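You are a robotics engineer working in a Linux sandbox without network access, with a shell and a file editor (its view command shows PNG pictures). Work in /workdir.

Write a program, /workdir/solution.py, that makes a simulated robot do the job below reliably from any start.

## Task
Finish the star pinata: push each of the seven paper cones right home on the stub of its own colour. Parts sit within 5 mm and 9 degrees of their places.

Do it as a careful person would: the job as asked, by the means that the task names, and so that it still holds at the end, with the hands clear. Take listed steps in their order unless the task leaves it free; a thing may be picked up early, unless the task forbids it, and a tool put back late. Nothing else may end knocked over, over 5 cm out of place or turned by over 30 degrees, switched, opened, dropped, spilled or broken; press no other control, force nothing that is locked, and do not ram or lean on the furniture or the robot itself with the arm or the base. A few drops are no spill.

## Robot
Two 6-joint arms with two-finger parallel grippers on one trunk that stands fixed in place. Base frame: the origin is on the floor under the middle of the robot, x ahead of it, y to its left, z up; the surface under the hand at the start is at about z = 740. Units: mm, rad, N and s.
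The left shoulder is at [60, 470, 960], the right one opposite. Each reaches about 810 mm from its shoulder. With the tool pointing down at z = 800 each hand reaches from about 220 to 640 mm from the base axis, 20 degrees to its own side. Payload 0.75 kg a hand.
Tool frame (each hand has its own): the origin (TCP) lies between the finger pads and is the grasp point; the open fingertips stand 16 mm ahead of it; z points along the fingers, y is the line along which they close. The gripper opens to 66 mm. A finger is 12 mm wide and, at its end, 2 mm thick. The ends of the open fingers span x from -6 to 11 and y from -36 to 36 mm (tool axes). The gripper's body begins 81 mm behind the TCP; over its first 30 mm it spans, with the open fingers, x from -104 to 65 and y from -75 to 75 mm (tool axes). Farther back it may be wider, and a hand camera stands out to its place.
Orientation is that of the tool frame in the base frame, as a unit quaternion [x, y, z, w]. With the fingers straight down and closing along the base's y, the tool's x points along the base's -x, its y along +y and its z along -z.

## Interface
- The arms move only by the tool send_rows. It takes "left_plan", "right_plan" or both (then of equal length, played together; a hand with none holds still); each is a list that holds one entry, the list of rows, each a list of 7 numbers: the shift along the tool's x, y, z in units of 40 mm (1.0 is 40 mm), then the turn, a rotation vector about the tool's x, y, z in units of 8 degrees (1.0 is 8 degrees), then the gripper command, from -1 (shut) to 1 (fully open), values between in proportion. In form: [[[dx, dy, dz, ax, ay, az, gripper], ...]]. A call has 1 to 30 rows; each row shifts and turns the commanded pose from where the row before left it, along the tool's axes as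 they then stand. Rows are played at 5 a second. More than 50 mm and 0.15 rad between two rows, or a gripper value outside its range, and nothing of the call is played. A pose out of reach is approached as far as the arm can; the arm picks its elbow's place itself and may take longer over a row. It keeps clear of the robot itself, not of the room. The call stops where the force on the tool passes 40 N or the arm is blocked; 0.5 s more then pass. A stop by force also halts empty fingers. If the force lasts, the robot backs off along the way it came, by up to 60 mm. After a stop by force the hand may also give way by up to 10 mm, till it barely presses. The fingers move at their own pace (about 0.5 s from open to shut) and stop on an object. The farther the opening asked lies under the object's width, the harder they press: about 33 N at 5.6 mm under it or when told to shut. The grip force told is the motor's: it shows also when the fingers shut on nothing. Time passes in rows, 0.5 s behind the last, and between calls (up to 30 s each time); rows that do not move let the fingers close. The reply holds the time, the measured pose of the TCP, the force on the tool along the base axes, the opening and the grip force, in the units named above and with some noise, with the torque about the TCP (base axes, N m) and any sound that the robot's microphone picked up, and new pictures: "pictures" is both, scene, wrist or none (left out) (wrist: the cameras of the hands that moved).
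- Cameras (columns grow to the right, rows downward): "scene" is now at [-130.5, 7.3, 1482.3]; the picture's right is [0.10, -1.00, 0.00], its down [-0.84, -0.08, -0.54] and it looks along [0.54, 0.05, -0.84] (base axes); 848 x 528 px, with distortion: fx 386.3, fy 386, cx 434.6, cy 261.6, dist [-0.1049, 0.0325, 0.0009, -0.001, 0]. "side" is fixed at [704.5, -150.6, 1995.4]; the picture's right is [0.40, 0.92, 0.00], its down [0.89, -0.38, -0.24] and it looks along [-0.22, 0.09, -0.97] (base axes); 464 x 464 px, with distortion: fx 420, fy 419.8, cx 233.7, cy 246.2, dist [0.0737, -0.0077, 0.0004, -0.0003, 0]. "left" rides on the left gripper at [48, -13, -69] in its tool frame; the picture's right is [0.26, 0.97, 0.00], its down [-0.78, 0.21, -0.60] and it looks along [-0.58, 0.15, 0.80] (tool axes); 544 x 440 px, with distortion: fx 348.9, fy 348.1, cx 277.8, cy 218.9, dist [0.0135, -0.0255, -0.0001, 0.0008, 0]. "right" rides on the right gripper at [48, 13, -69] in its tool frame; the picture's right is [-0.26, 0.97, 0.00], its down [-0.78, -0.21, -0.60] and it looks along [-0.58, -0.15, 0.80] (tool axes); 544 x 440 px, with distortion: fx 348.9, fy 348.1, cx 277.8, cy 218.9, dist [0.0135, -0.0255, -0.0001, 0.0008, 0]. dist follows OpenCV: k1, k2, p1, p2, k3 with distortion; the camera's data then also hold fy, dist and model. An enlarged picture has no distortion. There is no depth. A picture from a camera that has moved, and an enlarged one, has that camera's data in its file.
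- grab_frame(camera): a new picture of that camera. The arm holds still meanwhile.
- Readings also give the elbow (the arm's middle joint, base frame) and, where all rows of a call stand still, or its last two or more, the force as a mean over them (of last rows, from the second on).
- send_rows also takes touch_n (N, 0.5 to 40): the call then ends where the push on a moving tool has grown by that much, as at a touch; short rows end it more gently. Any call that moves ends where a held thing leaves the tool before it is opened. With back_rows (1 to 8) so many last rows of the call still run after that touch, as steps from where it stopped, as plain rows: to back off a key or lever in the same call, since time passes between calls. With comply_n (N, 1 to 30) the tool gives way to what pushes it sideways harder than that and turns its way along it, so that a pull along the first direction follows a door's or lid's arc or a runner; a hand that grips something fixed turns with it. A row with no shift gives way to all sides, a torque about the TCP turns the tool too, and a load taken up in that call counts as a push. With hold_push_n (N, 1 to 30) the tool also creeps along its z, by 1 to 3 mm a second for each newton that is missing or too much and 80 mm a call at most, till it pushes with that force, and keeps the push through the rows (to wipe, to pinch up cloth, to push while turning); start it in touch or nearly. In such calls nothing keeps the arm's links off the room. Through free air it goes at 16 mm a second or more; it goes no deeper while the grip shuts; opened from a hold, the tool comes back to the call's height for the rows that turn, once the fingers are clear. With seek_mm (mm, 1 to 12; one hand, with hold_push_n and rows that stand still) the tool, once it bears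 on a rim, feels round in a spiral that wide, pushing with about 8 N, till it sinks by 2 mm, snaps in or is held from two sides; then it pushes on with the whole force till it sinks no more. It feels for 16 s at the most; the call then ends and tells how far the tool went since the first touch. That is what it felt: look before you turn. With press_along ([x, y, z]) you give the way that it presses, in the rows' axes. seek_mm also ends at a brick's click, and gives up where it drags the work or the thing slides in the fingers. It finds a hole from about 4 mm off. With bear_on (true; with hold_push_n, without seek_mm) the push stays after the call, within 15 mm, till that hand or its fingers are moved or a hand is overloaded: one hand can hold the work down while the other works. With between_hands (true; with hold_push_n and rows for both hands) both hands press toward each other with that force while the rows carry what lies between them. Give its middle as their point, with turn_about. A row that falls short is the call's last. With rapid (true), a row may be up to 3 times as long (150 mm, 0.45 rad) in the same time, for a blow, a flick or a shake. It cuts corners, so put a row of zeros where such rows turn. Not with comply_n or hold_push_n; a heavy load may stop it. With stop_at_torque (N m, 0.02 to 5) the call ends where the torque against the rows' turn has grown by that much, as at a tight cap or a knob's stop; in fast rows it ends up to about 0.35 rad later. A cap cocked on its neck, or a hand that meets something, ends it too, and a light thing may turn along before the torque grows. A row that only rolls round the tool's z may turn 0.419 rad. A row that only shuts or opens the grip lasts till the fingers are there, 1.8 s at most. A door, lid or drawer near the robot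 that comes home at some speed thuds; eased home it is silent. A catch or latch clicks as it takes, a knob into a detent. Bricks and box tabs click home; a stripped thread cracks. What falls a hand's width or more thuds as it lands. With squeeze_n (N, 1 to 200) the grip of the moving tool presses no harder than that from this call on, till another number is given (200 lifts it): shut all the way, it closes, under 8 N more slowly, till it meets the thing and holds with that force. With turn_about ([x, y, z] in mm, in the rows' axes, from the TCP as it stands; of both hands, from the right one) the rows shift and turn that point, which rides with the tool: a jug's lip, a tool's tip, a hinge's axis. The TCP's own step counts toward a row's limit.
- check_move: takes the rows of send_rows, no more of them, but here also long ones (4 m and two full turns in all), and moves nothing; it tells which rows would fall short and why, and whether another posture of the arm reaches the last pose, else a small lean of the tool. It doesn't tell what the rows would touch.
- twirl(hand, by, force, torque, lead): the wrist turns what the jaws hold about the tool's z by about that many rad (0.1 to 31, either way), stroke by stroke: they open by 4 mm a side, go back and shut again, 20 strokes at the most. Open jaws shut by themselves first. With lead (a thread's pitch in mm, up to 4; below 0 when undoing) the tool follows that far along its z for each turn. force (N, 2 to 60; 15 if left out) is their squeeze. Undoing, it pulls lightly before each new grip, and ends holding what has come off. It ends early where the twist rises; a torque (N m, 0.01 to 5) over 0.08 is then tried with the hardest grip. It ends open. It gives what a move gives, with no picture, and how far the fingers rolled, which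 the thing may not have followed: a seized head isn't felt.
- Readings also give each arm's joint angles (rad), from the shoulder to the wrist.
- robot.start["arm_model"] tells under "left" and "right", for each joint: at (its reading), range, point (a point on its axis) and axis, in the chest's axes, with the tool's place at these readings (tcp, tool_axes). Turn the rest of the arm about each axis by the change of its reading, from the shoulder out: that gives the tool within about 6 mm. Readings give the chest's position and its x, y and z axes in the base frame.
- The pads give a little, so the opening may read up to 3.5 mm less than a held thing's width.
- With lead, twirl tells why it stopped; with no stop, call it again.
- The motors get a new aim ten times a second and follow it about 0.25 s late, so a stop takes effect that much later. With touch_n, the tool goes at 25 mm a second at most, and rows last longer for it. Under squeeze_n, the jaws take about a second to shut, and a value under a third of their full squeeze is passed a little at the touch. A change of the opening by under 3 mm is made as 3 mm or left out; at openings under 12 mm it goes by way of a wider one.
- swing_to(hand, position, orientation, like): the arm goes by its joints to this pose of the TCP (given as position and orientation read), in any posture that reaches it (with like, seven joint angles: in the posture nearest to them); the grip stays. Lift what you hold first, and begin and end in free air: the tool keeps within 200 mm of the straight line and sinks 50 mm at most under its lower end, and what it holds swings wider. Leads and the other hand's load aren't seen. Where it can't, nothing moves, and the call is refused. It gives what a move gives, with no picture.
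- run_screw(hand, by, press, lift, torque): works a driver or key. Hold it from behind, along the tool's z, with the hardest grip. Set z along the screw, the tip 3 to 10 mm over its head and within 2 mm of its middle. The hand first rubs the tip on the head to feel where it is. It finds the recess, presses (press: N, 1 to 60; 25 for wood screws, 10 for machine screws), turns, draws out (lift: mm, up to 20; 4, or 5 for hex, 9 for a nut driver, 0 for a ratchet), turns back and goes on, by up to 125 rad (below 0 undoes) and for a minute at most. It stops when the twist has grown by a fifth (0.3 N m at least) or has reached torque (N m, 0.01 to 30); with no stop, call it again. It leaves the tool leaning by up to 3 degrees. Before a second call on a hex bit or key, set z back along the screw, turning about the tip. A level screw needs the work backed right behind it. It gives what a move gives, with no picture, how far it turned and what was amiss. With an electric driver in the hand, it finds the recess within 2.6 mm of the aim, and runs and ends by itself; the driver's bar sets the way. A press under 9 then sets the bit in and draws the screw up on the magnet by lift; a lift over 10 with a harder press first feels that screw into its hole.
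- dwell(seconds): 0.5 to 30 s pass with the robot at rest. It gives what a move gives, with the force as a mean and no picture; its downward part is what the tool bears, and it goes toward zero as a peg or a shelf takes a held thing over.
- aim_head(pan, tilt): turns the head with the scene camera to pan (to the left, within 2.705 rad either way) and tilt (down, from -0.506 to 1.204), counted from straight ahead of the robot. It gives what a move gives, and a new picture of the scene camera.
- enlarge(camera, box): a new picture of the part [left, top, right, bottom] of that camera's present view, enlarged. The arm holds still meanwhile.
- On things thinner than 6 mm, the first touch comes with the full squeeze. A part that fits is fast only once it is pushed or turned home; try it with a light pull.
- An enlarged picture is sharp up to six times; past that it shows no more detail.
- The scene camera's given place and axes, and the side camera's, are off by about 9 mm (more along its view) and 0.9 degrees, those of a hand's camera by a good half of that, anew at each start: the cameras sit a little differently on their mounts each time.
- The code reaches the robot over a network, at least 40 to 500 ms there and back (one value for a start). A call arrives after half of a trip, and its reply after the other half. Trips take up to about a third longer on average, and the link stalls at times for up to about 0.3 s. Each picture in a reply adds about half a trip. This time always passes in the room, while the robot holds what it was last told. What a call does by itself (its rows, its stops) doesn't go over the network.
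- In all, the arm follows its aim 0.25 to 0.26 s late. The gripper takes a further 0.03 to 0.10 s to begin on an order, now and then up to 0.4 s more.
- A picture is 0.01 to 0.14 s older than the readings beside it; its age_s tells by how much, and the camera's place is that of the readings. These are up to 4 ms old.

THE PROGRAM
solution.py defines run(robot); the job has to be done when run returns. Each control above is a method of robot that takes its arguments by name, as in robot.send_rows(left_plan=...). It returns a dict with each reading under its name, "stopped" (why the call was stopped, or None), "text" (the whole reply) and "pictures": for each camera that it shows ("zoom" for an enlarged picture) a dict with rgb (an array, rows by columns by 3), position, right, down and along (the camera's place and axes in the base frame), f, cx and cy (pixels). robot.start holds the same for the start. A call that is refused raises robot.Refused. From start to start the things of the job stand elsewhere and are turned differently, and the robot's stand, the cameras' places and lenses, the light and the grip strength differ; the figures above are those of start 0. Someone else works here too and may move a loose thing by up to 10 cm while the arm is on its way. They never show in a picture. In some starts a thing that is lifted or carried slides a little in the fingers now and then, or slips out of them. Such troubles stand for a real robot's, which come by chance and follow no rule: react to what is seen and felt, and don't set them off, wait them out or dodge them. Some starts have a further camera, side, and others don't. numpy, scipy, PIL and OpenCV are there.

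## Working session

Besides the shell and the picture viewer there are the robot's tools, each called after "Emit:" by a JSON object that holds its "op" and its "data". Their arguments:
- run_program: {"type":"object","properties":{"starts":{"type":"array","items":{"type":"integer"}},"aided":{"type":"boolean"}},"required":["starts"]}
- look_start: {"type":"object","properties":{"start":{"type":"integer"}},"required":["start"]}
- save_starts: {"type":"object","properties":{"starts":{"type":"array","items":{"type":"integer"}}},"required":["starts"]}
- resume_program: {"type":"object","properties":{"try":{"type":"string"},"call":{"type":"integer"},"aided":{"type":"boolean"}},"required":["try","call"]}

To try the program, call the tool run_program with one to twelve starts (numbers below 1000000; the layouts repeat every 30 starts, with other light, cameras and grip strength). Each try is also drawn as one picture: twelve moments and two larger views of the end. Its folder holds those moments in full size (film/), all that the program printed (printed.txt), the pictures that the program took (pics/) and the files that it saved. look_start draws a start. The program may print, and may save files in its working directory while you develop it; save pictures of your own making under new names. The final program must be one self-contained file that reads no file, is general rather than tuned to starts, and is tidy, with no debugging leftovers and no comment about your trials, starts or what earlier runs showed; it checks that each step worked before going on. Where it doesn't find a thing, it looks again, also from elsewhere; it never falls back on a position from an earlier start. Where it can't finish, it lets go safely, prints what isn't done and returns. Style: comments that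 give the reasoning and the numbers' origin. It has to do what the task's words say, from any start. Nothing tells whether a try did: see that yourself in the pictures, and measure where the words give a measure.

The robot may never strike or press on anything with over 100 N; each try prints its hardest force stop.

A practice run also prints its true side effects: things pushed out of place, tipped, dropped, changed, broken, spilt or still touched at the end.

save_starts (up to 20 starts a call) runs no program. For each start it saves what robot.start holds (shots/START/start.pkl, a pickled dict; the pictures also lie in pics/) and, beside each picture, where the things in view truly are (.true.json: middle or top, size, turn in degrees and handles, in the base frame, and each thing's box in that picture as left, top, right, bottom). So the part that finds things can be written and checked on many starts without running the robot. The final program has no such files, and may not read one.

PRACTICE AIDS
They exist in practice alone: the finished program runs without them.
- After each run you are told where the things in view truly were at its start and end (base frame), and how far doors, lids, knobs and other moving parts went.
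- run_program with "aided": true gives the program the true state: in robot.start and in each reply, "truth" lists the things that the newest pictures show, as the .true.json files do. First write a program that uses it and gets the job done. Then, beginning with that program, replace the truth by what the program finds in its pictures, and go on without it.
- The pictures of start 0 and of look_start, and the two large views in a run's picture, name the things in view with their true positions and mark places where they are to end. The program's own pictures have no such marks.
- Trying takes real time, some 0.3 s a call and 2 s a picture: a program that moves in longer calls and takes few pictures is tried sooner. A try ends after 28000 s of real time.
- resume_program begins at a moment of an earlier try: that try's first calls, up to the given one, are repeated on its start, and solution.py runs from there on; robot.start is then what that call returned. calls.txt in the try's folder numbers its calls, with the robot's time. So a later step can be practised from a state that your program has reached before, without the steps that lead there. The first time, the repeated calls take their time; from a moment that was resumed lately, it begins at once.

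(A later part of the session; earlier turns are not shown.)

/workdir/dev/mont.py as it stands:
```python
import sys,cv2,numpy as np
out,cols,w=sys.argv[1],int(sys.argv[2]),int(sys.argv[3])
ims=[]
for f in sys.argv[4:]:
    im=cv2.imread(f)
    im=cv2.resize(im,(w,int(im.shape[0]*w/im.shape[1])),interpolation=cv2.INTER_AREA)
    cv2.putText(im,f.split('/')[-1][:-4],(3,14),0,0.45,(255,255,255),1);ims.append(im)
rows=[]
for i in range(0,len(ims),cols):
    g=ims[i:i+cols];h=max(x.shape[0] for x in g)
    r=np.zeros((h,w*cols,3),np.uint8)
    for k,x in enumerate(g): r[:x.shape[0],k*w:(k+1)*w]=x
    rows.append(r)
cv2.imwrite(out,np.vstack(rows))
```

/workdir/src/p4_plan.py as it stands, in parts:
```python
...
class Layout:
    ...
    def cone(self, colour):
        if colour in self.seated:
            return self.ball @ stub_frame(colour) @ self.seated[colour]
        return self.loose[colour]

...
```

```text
truly, at the start (base frame, mm): pinata ball middle [519.0, -100.0, 849.0], turned -47.0 degrees; paper cone middle [387.0, -415.0, 801.0], turned -34.0 degrees; paper cone middle [292.0, 442.0, 801.0], turned -55.0 degrees; paper cone middle [325.0, -230.0, 801.0], turned 15.0 degrees; paper cone middle [524.0, -324.0, 801.0], turned -82.0 degrees; paper cone middle [363.0, 244.0, 801.0], turned 112.0 degrees; paper cone middle [609.0, 397.0, 801.0], turned 49.0 degrees; paper cone middle [450.0, 310.0, 801.0], turned -113.0 degrees
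truly, at the end (base frame, mm): pinata ball middle [352.0, 10.0, 849.0], turned 151.0 degrees; paper cone middle [244.0, 68.0, 904.0], turned 50.0 degrees; paper cone middle [247.0, -55.0, 904.0], turned -69.0 degrees; paper cone middle [354.0, -113.0, 904.0], turned -149.0 degrees; paper cone middle [460.0, -49.0, 905.0], turned -134.0 degrees; paper cone middle [456.0, 73.0, 905.0], turned 144.0 degrees; paper cone middle [349.0, 133.0, 904.0], turned -162.0 degrees; paper cone middle [352.0, 10.0, 988.0], turned -171.0 degrees
.8] true [-5.3 -0.7 29.4] 3
c556 t878 see_held red 0.86 [-0.1  1.8 -0.3] [  0.4 -10.    0.2] gap 42.9
c556 t878 see_ball 0.83 [-0.2 -0.1  0.1] [-0. -0.  0.]
c556 t878 push red [ 2.4  0.5 17.6] [-12.9  -1.5] lag [-1.2  0.3 -8.3] F [1.8, -3.3, 5.4] true [-13.    0.8  15.4] 14
Trouble: the red cone has caught on its stub.
c560 t886 ball 0.8392156862745098
c560 t886 SURVEY ball [370.5   5.1] -29.2 loose  seated ye[0.3 0.7 1.9][ 2.5 -0.2] gr[-0.2  0.7  2. ][ 4.2 -0.2] or[0.1 0.1 2.7][ 3.4 -0.1] pi[ 0.3 -0.8  3.3][1.8 1.8] pu[-0.2 -0.8  2.2][4.3 0.7] bl[-0.  -0.3  1.1][ 1.2 -0.3] missing [] leaf [ 838. -381.]
    true ball [352.   9.] -29 ye [3.9 0.8 2. ] 72 gr [ 3.9 -0.1  2. ] 72 or [3.9 0.8 2. ] 72 pi [3.9 0.8 2. ] 72 pu [3.9 1.9 2. ] 72 bl [1.5 0.4 1.4] 69
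c563 t893 see_held red 0.94 [ 0.9  1.8 -0.9] [ -0.3 -10.3  -0. ] gap 42.9
c563 t893 see_ball 0.99 [ 1.  -0.4  0.2] [-0.  -0.7  0.6]
      errors left 9 [ 0.2 -0.1 -0.2 -1.6  0.9 -0.7] [21.4 -0.2  2.2] [0.  0.5 0. ]
c568 t899 see_held red 0.96 [ 1.2  1.8 -0.9] [ -0.4 -10.5  -0. ] gap 42.9
c568 t899 see_ball 0.46 [-0.6 -1.2  0.2] [0.1 0.3 0.1]
c570 t902 see_held red 0.98 [ 1.1  1.6 -1. ] [ -0.6 -10.3  -0.1] gap 42.9
c570 t902 see_ball 0.49 [-0.2  0.9  0.3] [ 0.  -0.1  0.2]
c576 t908 see_held red 0.94 [ 0.2  1.6 -1.2] [-0.6 -9.4 -0.1] gap 42.9
c576 t908 see_ball 0.67 [-0.5  0.5  0.4] [ 0.  -0.   0.1]
c576 t908 push red [-0.6 -0.2 26.2] [ 1.  -0.1] lag [ 0.6 -0.1  0.4] F [-3.1, 3.2, -0.6] true [-4.5 -0.2 27.4] 2
c584 t917 see_held red 0.97 [ 0.9  1.6 -1.2] [ -0.5 -13.3  -0. ] gap 42.9
c584 t917 see_ball 0.88 [-0.6  0.2  0.5] [-0.   0.   0.1]
c584 t917 push red [2.4 0.6 7.2] [-3.1 -0.3] lag [-0.6  0.9 -7.1] F [2.4, -4.2, 5.1] true [-5.4  1.6  8.4] 6
c587 t920 see_held red 0.97 [ 0.1  1.9 -1.2] [-0.4 -8.7 -0.1] gap 42.9
c587 t920 see_ball 0.77 [-1.2  0.6  0.3] [-0.2  0.  -0.1]
c587 t920 push red [ 0.5  0.9 -0.1] [ 1.8 -0.2] lag [-0.2  0.  -5.5] F [6.3, -7.5, -0.4] true [-2.7  0.8  1.4] 2
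c592 t930 ball 0.9629629629629629
c592 t930 SURVEY ball [370.1   5.8] -29.0 loose  seated ye[0.4 0.6 2. ][2.4 0.5] gr[-0.2  0.7  2. ][ 4.4 -0.3] or[0.  0.2 2.6][ 3.  -0.2] pi[ 0.4 -0.7  3.4][0.8 1.8] pu[-0.1 -0.6  2.1][ 4.1 -0.8] bl[-0.1 -0.4  1.5][ 1.9 -0.9] re[0.3 0.1 1.8][-1.2 -0.5] missing [] leaf [ 838. -381.]
    true ball [352.  10.] -29 ye [4.1 1.6 2.4] 72 gr [ 3.9 -0.1  2. ] 72 or [3.  0.8 2.4] 71 pi [3.7 1.6 1.6] 72 pu [3.9 0.9 2. ] 72 bl [2.4 0.4 1.1] 70 re [0.  0.  0.4] 0
All seven cones are home.
real 1273 calls 593

start 4: the program ran to its end; ended at 980 s after 672 calls; force stops 0; side effects: none; picture: runs/021_start4/film.png
truly, at the start (base frame, mm): pinata ball middle [448.0, -98.0, 849.0], turned -22.0 degrees; paper cone middle [548.0, -393.0, 801.0], turned -7.0 degrees; paper cone middle [483.0, 254.0, 801.0], turned 180.0 degrees; paper cone middle [358.0, -358.0, 801.0], turned -172.0 degrees; paper cone middle [664.0, -351.0, 801.0], turned -115.0 degrees; paper cone middle [463.0, 127.0, 801.0], turned -8.0 degrees; paper cone middle [594.0, 193.0, 801.0], turned -49.0 degrees; paper cone middle [599.0, 104.0, 801.0], turned 40.0 degrees
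truly, at the end (base frame, mm): pinata ball middle [451.0, -104.0, 849.0], turned 165.0 degrees; paper cone middle [332.0, -71.0, 904.0], turned 105.0 degrees; paper cone middle [364.0, -191.0, 904.0], turned 121.0 degrees; paper cone middle [483.0, -223.0, 904.0], turned 41.0 degrees; paper cone middle [571.0, -135.0, 904.0], turned -117.0 degrees; paper cone middle [539.0, -17.0, 904.0], turned 22.0 degrees; paper cone middle [420.0, 16.0, 904.0], turned 38.0 degrees; paper cone middle [451.0, -103.0, 988.0], turned 60.0 degrees; steamer lid middle [545.0, 725.0, 766.0], turned -90.0 degrees
.00 [0. 0. 0.] [0. 0. 0.]
c630 t922 push red [ 0.  -0.1 14.3] [-4.7 -0.6] lag [  0.1  -0.3 -12.3] F [2.2, -2.6, 4.3] true [-6.9  6.4 13.4] 9
Trouble: the red cone has caught on its stub.
c634 t930 ball 0.9395348837209302
c634 t930 SURVEY ball [ 448.4 -105.7] -15.6 loose  seated ye[0.4 0.3 1.5][ 3.1 -0.1] gr[0.  0.2 1.9][ 4.6 -0.3] or[ 0.1 -0.3  2.8][4.7 0.5] pi[ 0.  -0.2  3.7][ 1.6 -0.5] pu[ 0.1 -0.5  1.5][ 2.8 -1.3] bl[-0.2 -0.5  1.6][ 3.6 -2.1] missing [] leaf [ 869. -332.]
    true ball [ 451. -104.] -15 ye [3.  0.  2.4] 71 gr [ 3.9 -0.9  2. ] 71 or [4.2 1.1 2.9] 72 pi [ 3.7 -1.3  1.5] 72 pu [ 2.9 -1.8  2.1] 71 bl [ 3.  -1.4  2.4] 71
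c637 t938 see_held red 0.86 [-2.8  1.1 -1.4] [-0.7 12.6  0.1] gap 42.9
c637 t938 see_ball 0.93 [-0.1  0.   0.5] [ 0.2 -0.4  0.4]
c644 t945 see_held red 0.97 [-2.7  1.1 -1.3] [-0.6 12.4  0.1] gap 42.9
c644 t945 see_ball 0.43 [-0.6 -0.7 -0.4] [ 0.1 -0.1  0. ]
c646 t947 see_held red 0.95 [-2.7  1.2 -1.3] [-0.6 12.6  0.1] gap 42.9
c646 t947 see_ball 0.67 [-0.  -0.2 -0.1] [0. 0. 0.]
c652 t953 see_held red 0.89 [-2.5  1.3 -1.2] [-0.4 12.2  0.1] gap 42.9
c652 t953 see_ball 0.00 [0. 0. 0.] [0. 0. 0.]
c652 t953 push red [ 1.   0.1 24. ] [-0.3 -0.6] lag [-0.5  0.6  3.2] F [-2.7, 6.2, 0.1] true [-2.9 -0.8 24.4] 3
c661 t962 see_held red 0.89 [-2.6  1.3 -1.3] [-0.4 12.3  0. ] gap 42.9
c661 t962 see_ball 0.00 [0. 0. 0.] [0. 0. 0.]
c661 t962 push red [0.1 0.8 2.2] [-0.2 -0.4] lag [-0.7 -0.5 -5.3] F [2.4, -1.3, 3.9] true [-2.4  1.4  2.4] 3
c663 t964 see_held red 0.95 [-2.   1.5 -1.2] [-0.3 12.2  0. ] gap 42.9
c663 t964 see_ball 0.00 [0. 0. 0.] [0. 0. 0.]
c663 t964 push red [0.8 1.  1.7] [-0.6 -0.5] lag [-0.6 -0.4 -7. ] F [3.6, -4.1, 5.7] true [-2.4  1.4  1.4] 2
c665 t966 see_held red 0.92 [-2.1  1.4 -0.9] [-0.3 12.8  0. ] gap 42.9
c665 t966 see_ball 0.37 [-0.7  0.2 -1.1] [-0.  -0.1 -0. ]
c665 t966 push red [1.7 1.2 1.4] [ 0.1 -0.2] lag [-1.4  0.  -8. ] F [5.6, -7.8, 4.1] true [-1.2  0.7  0.4] 2
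c671 t978 ball 0.9680851063829787
c671 t978 SURVEY ball [ 448.5 -105.8] -15.5 loose  seated ye[0.3 0.4 1.6][ 3.3 -0.1] gr[-0.1  0.4  2.2][ 4.9 -0.1] or[-0.   0.2  3.6][-1.2  1.1] pi[ 0.1 -0.2  3.6][ 2.  -0.6] pu[-0.1 -0.7  2. ][ 4.1 -1.1] bl[-0.3 -0.7  2.2][ 4.6 -1.2] re[0.6 0.5 1.5][-1.4 -0. ] missing [] leaf [ 869. -332.]
    true ball [ 451. -104.] -15 ye [3.9 0.  2. ] 72 gr [4.  0.1 2.2] 72 or [4.2 1.1 2.9] 72 pi [ 4.1 -1.1  2.4] 72 pu [ 4.2 -1.1  2.9] 72 bl [ 4.2 -0.7  2.7] 72 re [-0.3  1.   0.4] 0
All seven cones are home.
real 1405 calls 672

start 6: the program ran to its end; ended at 912 s after 623 calls; force stops 1, the hardest at 40 N; side effects: pinata red is still touched; picture: runs/021_start6/film.png
truly, at the start (base frame, mm): pinata ball middle [497.0, -11.0, 849.0], turned -139.0 degrees; paper cone middle [551.0, -307.0, 801.0], turned 142.0 degrees; paper cone middle [505.0, 424.0, 801.0], turned -74.0 degrees; paper cone middle [508.0, -220.0, 801.0], turned 159.0 degrees; paper cone middle [596.0, -193.0, 801.0], turned 56.0 degrees; paper cone middle [356.0, 209.0, 801.0], turned -28.0 degrees; paper cone middle [449.0, 255.0, 801.0], turned 153.0 degrees; paper cone middle [566.0, 246.0, 801.0], turned -6.0 degrees
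truly, at the end (base frame, mm): pinata ball middle [481.0, 96.0, 849.0], turned 147.0 degrees; paper cone middle [379.0, 164.0, 905.0], turned -122.0 degrees; paper cone middle [371.0, 40.0, 904.0], turned -129.0 degrees; paper cone middle [473.0, -27.0, 904.0], turned 85.0 degrees; paper cone middle [585.0, 29.0, 904.0], turned 45.0 degrees; paper cone middle [591.0, 151.0, 904.0], turned 78.0 degrees; paper cone middle [488.0, 219.0, 904.0], turned -12.0 degrees; paper cone middle [575.0, 515.0, 1004.0], turned 98.0 degrees; steamer lid middle [545.0, 825.0, 766.0], turned -90.0 degrees
.0
c588 t862 see_ball 0.50 [-0.4  0.1 -0.8] [0.  0.1 0.1]
c588 t862 push red [-2.   0.4 26.2] [2.8 0.1] lag [ 0.5 -0.4  0.6] F [-2.8, 2.2, -0.9] true [-10.3  -0.7  27.4] 6
c594 t868 see_held red 0.63 [ 2.5  1.1 -6. ] [-2.3  4.3  0.1] gap 42.0
c594 t868 see_ball 0.50 [-0.1  0.4 -0. ] [-0.   0.   0.1]
c594 t868 push red [ 1.8  0.6 14.8] [3.4 0.9] lag [-1.9  0.6 -7. ] F [3.8, -2.7, 4.9] true [-6.7 -0.8 16.4] 6
c599 t873 see_held red 0.71 [ 0.9  0.9 -5.7] [-2.1  4.1  0.1] gap 42.9
c599 t873 see_ball 0.50 [-0.1  0.3 -0. ] [-0.  0.  0.]
c599 t873 push red [-0.3  0.4  6.2] [2.9 0.5] lag [ -0.8  -0.2 -11.4] F [6.4, -4.4, 6.6] true [-5.8 -0.2  7.4] 7
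c601 t875 see_held red 0.70 [ 0.9  1.  -5.5] [-2.1  4.7  0.1] gap 42.9
c601 t875 see_ball 0.50 [-0.1  0.2  0.2] [-0.   0.1  0. ]
c601 t875 push red [0.3 0.7 4.6] [3.5 0.4] lag [ -0.4  -0.6 -12.7] F [2.4, -0.5, 7.3] true [-5.3 -1.   6.4] 6
Trouble: the red cone has caught on its stub.
c605 t882 ball 0.9041666666666667
c605 t882 SURVEY ball [469.2  86.8] -33.7 loose  seated ye[0.  0.3 2.5][ 2.9 -0.1] gr[-0.3  0.7  2. ][ 4.3 -0.7] or[0.  0.2 2.8][3.5 0.1] pi[ 0.3 -0.6  3.1][1.  0.5] pu[-0.2 -0.4  1.9][ 4.1 -1.3] bl[-0.1 -0.7  2.4][ 3.4 -0.6] missing [] leaf [ 828. -276.]
    true ball [481.  96.] -33 ye [ 4.1 -0.   2.4] 72 gr [ 4.  -1.6  2.2] 72 or [4.2 0.5 2.6] 72 pi [ 2.8 -1.5  2. ] 71 pu [ 4.  -0.6  2.2] 72 bl [ 3.9 -0.9  2. ] 72
c608 t888 see_held red 0.98 [ 3.   0.7 -3.2] [-0.5 -1.8  0.2] gap 42.9
c608 t888 see_ball 1.00 [ 0.4 -0.6 -0.3] [-0.2 -0.2 -0.5]
      errors left 9 [-0.   0.1 -0.1 -2.4  0.2  2.4] [-5.6 -1.6  1.6] [ 0.  -0.1 -0. ]
c613 t893 see_held red 0.87 [ 4.2  0.6 -9.7] [-0.5 -2.6 -0. ] gap 42.9
c613 t893 see_ball 0.00 [0. 0. 0.] [0. 0. 0.]
c615 t896 see_held red 0.92 [ 4.5  0.7 -9.8] [-0.6 -2.6 -0. ] gap 42.9
c615 t896 see_ball 0.00 [0. 0. 0.] [0. 0. 0.]
Trouble: the red stub is not before the cone.
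c619 t901 ball 0.9071729957805907
c619 t901 SURVEY ball [469.3  86.8] -33.7 loose  seated ye[-0.   0.3  2.5][ 3.  -0.1] gr[-0.3  0.7  2. ][ 4.3 -0.7] or[0.  0.2 2.8][3.5 0.1] pi[ 0.3 -0.6  3.1][1.1 0.5] pu[-0.2 -0.4  1.9][ 4.  -1.2] bl[-0.1 -0.7  2.3][ 3.4 -0.6] missing [] leaf [ 828. -276.]
    true ball [481.  96.] -33 ye [ 4.1 -0.   2.4] 72 gr [ 4.  -1.6  2.2] 72 or [4.2 0.5 2.6] 72 pi [ 2.8 -1.5  2. ] 71 pu [ 4.  -0.6  2.2] 72 bl [ 3.9 -0.9  2. ] 72
Trouble: the left arm has not come to the posture that was planned.
ABORT ('the left arm has not come to the posture that was planned',)
real 1314 calls 623

start 8: the program ran to its end; ended at 780 s after 547 calls; force stops 0; side effects: none; picture: runs/021_start8/film.png
truly, at the start (base frame, mm): pinata ball middle [490.0, 16.0, 849.0], turned 88.0 degrees; paper cone middle [545.0, -474.0, 801.0], turned 41.0 degrees; paper cone middle [365.0, 382.0, 801.0], turned 151.0 degrees; paper cone middle [333.0, -281.0, 801.0], turned -64.0 degrees; paper cone middle [552.0, -323.0, 801.0], turned 143.0 degrees; paper cone middle [332.0, 119.0, 801.0], turned -79.0 degrees; paper cone middle [648.0, 273.0, 801.0], turned 68.0 degrees; paper cone middle [424.0, 260.0, 801.0], turned -71.0 degrees
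truly, at the end (base frame, mm): pinata ball middle [378.0, -60.0, 849.0], turned -174.0 degrees; paper cone middle [256.0, -73.0, 904.0], turned -112.0 degrees; paper cone middle [328.0, -172.0, 905.0], turned 154.0 degrees; paper cone middle [450.0, -159.0, 905.0], turned 74.0 degrees; paper cone middle [500.0, -46.0, 904.0], turned -118.0 degrees; paper cone middle [428.0, 53.0, 904.0], turned -10.0 degrees; paper cone middle [306.0, 39.0, 905.0], turned -152.0 degrees; paper cone middle [377.0, -60.0, 988.0], turned -42.0 degrees; steamer lid middle [445.0, 825.0, 766.0], turned -90.0 degrees
all 0.47 [ 0.3 -0.5 -0.1] [0.1 0.  0. ]
c507 t726 push red [ 1.6 -0.3 11. ] [-2.3  2.5] lag [ -1.1   1.1 -10. ] F [2.6, -4.7, 5.7] true [-5.1  8.6 13.4] 10
c509 t728 see_held red 0.66 [-0.7  0.9 -1.4] [-3.   0.5 -0.1] gap 42.9
c509 t728 see_ball 0.50 [ 0.1 -0.4 -0.3] [ 0.1 -0.   0. ]
c509 t728 push red [ 1.1 -0.1  9. ] [-0.1  2.9] lag [ -1.1   1.5 -10.6] F [1.9, -3.7, 7.0] true [-3.4  6.4 11.4] 8
c512 t731 see_held red 0.65 [-0.9  1.3 -1. ] [-4.2  7.9 -0.1] gap 42.9
c512 t731 see_ball 0.86 [ 0.   0.2 -0.2] [ 0. -0.  0.]
c512 t731 push red [-0.4  0.2 -1.1] [8.  4.1] lag [-0.1  0.  -6.3] F [3.7, -6.3, 4.1] true [0.2 2.  1.4] 1
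Trouble: the red cone has caught on its stub.
c516 t738 ball 0.8764940239043825
c516 t738 SURVEY ball [376.8 -58.5] 6.6 loose  seated ye[-0.1  0.5  1.3][4.  0.8] gr[-0.2  0.8  1.6][ 3.1 -0.1] or[ 0.  -0.3  3. ][3.7 0.9] pi[ 0.3 -0.   1.9][2.3 0.6] pu[ 0.6 -0.4  2. ][0.7 1.1] bl[-0.2 -0.5  2.3][ 4.6 -0.7] missing [] leaf [ 841. -269.]
    true ball [378. -60.] 6 ye [ 3.8 -0.1  1.7] 72 gr [2.4 0.6 1.1] 71 or [3.8 1.2 1.8] 72 pi [3.8 0.2 1.7] 71 pu [3.  0.9 2.4] 70 bl [4.1 0.3 2.5] 72
c519 t746 see_held red 0.90 [1.  0.9 2.4] [-0.4 -1.4  0.5] gap 42.9
c519 t746 see_ball 0.96 [ 0.9  0.1 -0.7] [ 0.2 -0.5 -0.1]
c523 t750 see_held red 0.84 [1.1 0.9 2.4] [-0.3 -1.5 -0. ] gap 42.9
c523 t750 see_ball 0.66 [ 1.2 -0.2  2.1] [0.  0.1 0. ]
c525 t752 see_held red 0.83 [1.  0.9 2.4] [-0.3 -1.4 -0. ] gap 42.9
c525 t752 see_ball 0.37 [ 0.1 -0.3 -0.1] [-0.1  0.1 -0. ]
c531 t758 see_held red 0.81 [0.9 0.9 2.4] [-0.4 -1.3 -0. ] gap 42.9
c531 t758 see_ball 0.00 [-0.4  0.4  0. ] [ 0.  -0.   0.2]
c531 t758 push red [-0.2  0.2 27.2] [0.1 0.1] lag [-0.  -0.3 -0.2] F [-1.2, 3.4, 0.7] true [-0.9  1.1 26.4] 0
c540 t767 see_held red 0.82 [0.6 0.8 2.7] [-0.7 -0.8 -0. ] gap 42.9
c540 t767 see_ball 0.81 [-1.1 -0.2  0.5] [-0.1 -0.1 -0.2]
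c540 t767 push red [1.7 0.5 0.5] [0.3 0.2] lag [-0.7  0.4 -3.7] F [1.1, -5.6, 6.3] true [-1.   0.1  0.4] 0
c546 t779 ball 0.9701492537313433
c546 t779 SURVEY ball [376.8 -58.6] 6.6 loose  seated ye[0.1 0.4 1.1][4.  0.9] gr[-0.2  0.7  1.8][ 3.7 -0.3] or[ 0.  -0.4  2.9][3.4 0.8] pi[ 0.3 -0.1  2.1][2.3 0.5] pu[ 0.7 -0.5  2.1][0.3 1.2] bl[-0.2 -0.5  2.1][ 4.3 -0.8] re[ 0.1 -0.2  0.9][-0.6  0.1] missing [] leaf [ 841. -269.]
    true ball [378. -60.] 6 ye [ 2.8 -0.1  2. ] 71 gr [2.7 0.1 1.8] 71 or [3.8 1.2 1.8] 72 pi [3.8 0.2 1.7] 72 pu [2.7 0.1 1.8] 70 bl [4.1 0.3 2.5] 72 re [-1.   0.1  0.4] 0
All seven cones are home.
real 1138 calls 547

start 9: the program ran to its end; ended at 971 s after 675 calls; force stops 0; side effects: pinata red is still touched; pinata red does not stay where it was left; picture: runs/021_start9/film.png
truly, at the start (base frame, mm): pinata ball middle [419.0, -162.0, 849.0], turned -98.0 degrees; paper cone middle [478.0, -503.0, 801.0], turned -156.0 degrees; paper cone middle [350.0, 239.0, 801.0], turned 110.0 degrees; paper cone middle [378.0, -458.0, 801.0], turned 76.0 degrees; paper cone middle [525.0, -420.0, 801.0], turned -115.0 degrees; paper cone middle [440.0, 134.0, 801.0], turned 114.0 degrees; paper cone middle [612.0, 184.0, 801.0], turned -36.0 degrees; paper cone middle [464.0, 58.0, 801.0], turned 15.0 degrees
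truly, at the end (base frame, mm): pinata ball middle [379.0, -45.0, 849.0], turned 147.0 degrees; paper cone middle [276.0, 22.0, 905.0], turned -33.0 degrees; paper cone middle [269.0, -101.0, 904.0], turned 110.0 degrees; paper cone middle [372.0, -168.0, 904.0], turned -16.0 degrees; paper cone middle [482.0, -113.0, 904.0], turned -88.0 degrees; paper cone middle [489.0, 9.0, 905.0], turned -140.0 degrees; paper cone middle [385.0, 78.0, 904.0], turned 47.0 degrees; paper cone middle [376.0, -43.0, 1033.0], turned 53.0 degrees
 0. ]
c628 t903 see_cone red 0.83 [ 0.2 -0.1 -0.4] [-0.4  0.2  0. ]
c633 t914 see_held red 0.88 [0.7 0.8 0.2] [-0.6  0.6  0. ] gap 43.2
c635 t921 see_held red 0.90 [0.7 0.8 0.3] [-0.4  0.3  0. ] gap 43.2
c635 t921 see_ball 0.97 [ 2.5 -1.4  1.1] [-0.9 -1.8 -0.3]
      errors left 9 [-2.2 -0.1 -0.6  5.4 -2.6  0.8] [-11.6  -0.5   5. ] [ 1.   0.7 -0.3]
c638 t925 see_held red 0.66 [ 0.9  0.9 -1.7] [-2.9  4.9  0. ] gap 43.2
c638 t925 see_ball 0.40 [-0.1  1.1 -1.6] [-0.1 -0.  -0. ]
c643 t929 see_held red 0.63 [ 1.2  0.9 -1.5] [-2.8  4.4  0.1] gap 42.9
c643 t929 see_ball 0.33 [ 0.3  0.  -0.1] [-0.   0.1 -0. ]
c649 t935 see_held red 0.69 [-0.3  0.8 -1.8] [-2.8  5.7  0.1] gap 42.9
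c649 t935 see_ball 0.47 [-0.4  0.3 -1.4] [-0.1  0.2  0.1]
c649 t935 push red [-0.6 -0.4 31.3] [ 1.3 -0.2] lag [ 0.1  0.4 -3.3] F [2.9, -4.7, -0.4] true [-9.7 -1.5 32.4] 6
c655 t942 see_held red 0.75 [-0.3  0.8 -2.7] [-2.6 -1.5  0.3] gap 43.6
c655 t942 see_ball 0.40 [-0.2  0.   0.1] [-0.  0. -0.]
c655 t942 push red [ 1.4  1.  16. ] [-6.2 -0.5] lag [-1.4  0.5 -8.4] F [1.2, -1.6, 3.1] true [-14.1   1.6  16.4] 15
c657 t944 see_held red 0.77 [-0.2  0.8 -2.7] [-2.6 -1.6 -0. ] gap 43.6
c657 t944 see_ball 0.43 [0.  0.1 0.1] [-0.  0. -0.]
c657 t944 push red [ 1.6  0.9 15.5] [-6.4 -0.6] lag [ -1.4   0.4 -11.3] F [-0.4, 1.7, 5.6] true [-14.1   1.6  16.4] 15
c661 t949 see_held red 0.75 [-1.4  0.8 -1.9] [-3.1  6.  -0.2] gap 43.6
c661 t949 see_ball 0.43 [0.2 0.7 0. ] [-0.1  0.  -0. ]
c661 t949 push red [0.  0.9 9.5] [ 1.5 -0.1] lag [ -1.5  -0.5 -13.8] F [3.5, -3.6, 3.1] true [-7.2  0.1 11.4] 7
Trouble: the red cone has caught on its stub.
c665 t957 ball 0.824
c665 t957 SURVEY ball [373.6 -48.7] -33.5 loose  seated ye[0.3 0.8 1.9][ 3.1 -0.5] gr[-0.2  0.8  2. ][4.8 0.6] or[0.  0.4 2.8][ 4.7 -0.8] pi[ 0.6 -0.5  2.7][0.3 1. ] pu[ 0.  -0.6  1.3][ 5.4 -1.3] bl[ 0.1 -0.1  2.6][ 3.6 -1.6] missing [] leaf [ 847. -395.]
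    true ball [379. -45.] -33 ye [ 4.1 -0.   2.4] 72 gr [ 4.  -0.6  2.2] 72 or [ 4.  -0.9  2.4] 72 pi [ 2.9 -0.1  2.2] 71 pu [3.9 0.4 2.1] 72 bl [ 2.8 -1.8  1.9] 72
c668 t964 see_held red 0.97 [1.  0.9 0.2] [-0.4 -1.5  0.3] gap 43.6
c668 t964 see_ball 0.95 [-0.9 -1.9 -0.7] [-0.7  0.4  0. ]
c673 t969 see_held red 0.98 [ 1.2  1.1 -0. ] [-0.5 -1.3 -0. ] gap 43.6
c673 t969 see_ball 0.63 [ 0.3  0.5 -0.9] [-0.1  0.   0. ]
c675 t971 see_held red 0.96 [ 1.2  1.2 -0. ] [-0.4 -1.2 -0. ] gap 43.6
c675 t971 see_ball 0.00 [0. 0. 0.] [0. 0. 0.]
ABORT ('the red stub is not before the cone',)
real 1462 calls 675

start 10: the program ran to its end; ended at 627 s after 345 calls; force stops 0; side effects: pinata green is still touched; picture: runs/021_start10/film.png
truly, at the start (base frame, mm): pinata ball middle [542.0, -119.0, 849.0], turned -25.0 degrees; paper cone middle [418.0, -489.0, 801.0], turned 16.0 degrees; paper cone middle [383.0, 297.0, 801.0], turned 9.0 degrees; paper cone middle [355.0, -217.0, 801.0], turned -86.0 degrees; paper cone middle [417.0, -346.0, 801.0], turned 170.0 degrees; paper cone middle [430.0, 179.0, 801.0], turned 78.0 degrees; paper cone middle [560.0, 306.0, 801.0], turned -74.0 degrees; paper cone middle [498.0, 68.0, 801.0], turned -101.0 degrees
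truly, at the end (base frame, mm): pinata ball middle [408.0, -86.0, 849.0], turned 150.0 degrees; paper cone middle [418.0, -489.0, 801.0], turned 16.0 degrees; paper cone middle [301.0, -146.0, 904.0], turned -47.0 degrees; paper cone middle [407.0, -248.0, 925.0], turned 169.0 degrees; paper cone middle [417.0, -346.0, 801.0], turned 170.0 degrees; paper cone middle [430.0, 179.0, 801.0], turned 78.0 degrees; paper cone middle [560.0, 306.0, 801.0], turned -74.0 degrees; paper cone middle [498.0, 68.0, 801.0], turned -101.0 degrees; steamer lid middle [495.0, 775.0, 766.0], turned -90.0 degrees; pinata leaflet middle [843.0, -285.0, 873.0], turned -87.0 degrees
.1  0. ] gap 42.8
c284 t516 see_ball 0.85 [ 0.5 -0.6 -0.4] [ 0.1 -0.1 -0.1]
      errors right 9 [ 0.4 -0.7  0.8  2.  -2.1 -0.6] [-16.8  -4.    1.2] [0.3 0.2 0. ]
c288 t527 see_held green 1.00 [-0.9 -0.6 -0. ] [-0.3  1.3  0. ] gap 42.8
c288 t527 see_ball 0.00 [0. 0. 0.] [0. 0. 0.]
c290 t530 see_held green 1.00 [-0.9 -0.6 -0. ] [-0.3  1.3  0. ] gap 42.8
c290 t530 see_ball 0.00 [0. 0. 0.] [0. 0. 0.]
Trouble: the green stub is not before the cone.
c294 t536 ball 0.8244514106583072
c299 t536 SURVEY ball [390.9 -85.4] -30.6 loose or(400,-345) pi(401,-489) pu(543,306) bl(413,179) re(481,68) seated ye[0.1 0.9 3.1][ 2.  -1.7] missing [] leaf [ 873. -357.]
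    true ball [408. -86.] -30 ye [ 3.8 -1.5  1.7] 72
c302 t548 see_held green 0.98 [-0.8 -0.5  0. ] [-0.2  1.3  0. ] gap 42.8
c302 t548 see_ball 0.84 [ 0.5 -0.3 -0.2] [ 0.1 -0.1 -0.1]
c306 t559 see_held green 1.00 [-0.9 -0.6 -0. ] [-0.3  1.5  0. ] gap 42.8
c306 t559 see_ball 0.00 [0. 0. 0.] [0. 0. 0.]
c308 t562 see_held green 1.00 [-0.9 -0.6 -0. ] [-0.3  1.5  0. ] gap 42.8
c308 t562 see_ball 0.00 [0. 0. 0.] [0. 0. 0.]
Trouble: the green stub is not before the cone.
c312 t568 ball 0.8275862068965517
c317 t568 SURVEY ball [390.9 -85.4] -30.6 loose or(400,-345) pi(401,-489) pu(543,306) bl(413,179) re(481,68) seated ye[0.1 0.9 3. ][ 2.1 -1.6] missing [] leaf [ 873. -357.]
    true ball [408. -86.] -30 ye [ 3.8 -1.5  1.7] 72
c320 t580 see_held green 0.98 [-0.8 -0.5  0. ] [-0.2  1.4  0. ] gap 42.8
c320 t580 see_ball 0.84 [ 0.4 -1.1 -0.6] [ 0.1 -0.1 -0.1]
c324 t591 see_held green 1.00 [-0.9 -0.6 -0. ] [-0.3  1.6  0. ] gap 42.8
c324 t591 see_ball 0.00 [0. 0. 0.] [0. 0. 0.]
c327 t595 see_held green 1.00 [-1.  -0.6 -0. ] [-0.3  1.6  0. ] gap 42.8
c327 t595 see_ball 0.00 [0. 0. 0.] [0. 0. 0.]
Trouble: the green stub is not before the cone.
c331 t601 ball 0.8244514106583072
c336 t601 SURVEY ball [390.9 -85.4] -30.6 loose or(400,-345) pi(401,-489) pu(543,306) bl(413,179) re(481,68) seated ye[0.1 0.9 2.9][ 2.2 -1.5] missing [] leaf [ 873. -357.]
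    true ball [408. -86.] -30 ye [ 3.8 -1.5  1.7] 72
c339 t613 see_held green 0.98 [-0.9 -0.5  0. ] [-0.3  1.6  0. ] gap 42.8
c339 t613 see_ball 0.84 [-0.2 -0.6 -0.3] [-0.   0.1 -0.1]
c343 t624 see_held green 1.00 [-1.  -0.6  0. ] [-0.3  1.7  0. ] gap 42.8
c343 t624 see_ball 0.00 [0. 0. 0.] [0. 0. 0.]
c345 t627 see_held green 1.00 [-1.  -0.6 -0. ] [-0.3  1.8  0. ] gap 42.8
c345 t627 see_ball 0.00 [0. 0. 0.] [0. 0. 0.]
ABORT ('the green stub is not before the cone',)
real 938 calls 345
```

```bash
cd /workdir
for s in 0 5 14 17 21 26 1 4 6 8 9 10; do echo "== $s: $(grep -E 'Trouble|slipped|heard' runs/021_start$s/printed.txt | sed 's/Trouble: the //' | cut -c1-70 | uniq -c | tr -s ' ' | tr '\n' ';')"; done
python3 dev/mont.py /tmp/m.jpg 4 480 runs/021_start10/v{284,288,290}_ball.jpg runs/021_start21/v{576,578}_ball.jpg runs/021_start5/v{755,757,763,768}_ball.jpg runs/021_start6/v{613,615}_ball.jpg runs/021_start17/v848_held.jpg
```

```text
== 0:  7 yellow cone has moved.;
== 5:  4 yellow cone has caught on its stub.; 2 red cone has caught on its stub.; 1 left arm has not come to the posture that was planned.;
== 14:  1 right arm has not come to the posture that was planned.;
== 17:  2 right arm has not come to the posture that was planned.; 1 blue cone has caught on its stub.; 4 pink cone has caught on its stub.;
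== 21:  2 orange cone has caught on its stub.; 1 purple stub is not before the cone.; 1 left arm has not come to the posture that was planned.; 3 red stub is not before the cone.;
== 26:  1 right arm was stopped: stopped in row 16 (right hand): the held thing ; 6 red stub is not before the cone.;
== 1:  1 orange cone has caught on its stub.; 1 blue cone has caught on its stub.; 1 red cone has caught on its stub.;
== 4:  2 green stub is not before the cone.; 1 pink cone has caught on its stub.; 1 blue cone has caught on its stub.; 2 red stub is not before the cone.; 1 red cone has caught on its stub.;
== 6:  1 green cone has caught on its stub.; 2 blue cone has caught on its stub.; 1 left arm was stopped: stopped in row 7 (left hand): the force on the t; 1 red cone has caught on its stub.; 1 red stub is not before the cone.; 1 left arm has not come to the posture that was planned.;
== 8:  1 green cone has caught on its stub.; 1 orange cone has caught on its stub.; 1 red cone has caught on its stub.;
== 9:  1 yellow cone has caught on its stub.; 2 orange cone has caught on its stub.; 1 right arm has not come to the posture that was planned.; 1 orange cone has caught on its stub.; 1 pink cone has caught on its stub.; 1 red cone has caught on its stub.;
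== 10:  7 green stub is not before the cone.;
```

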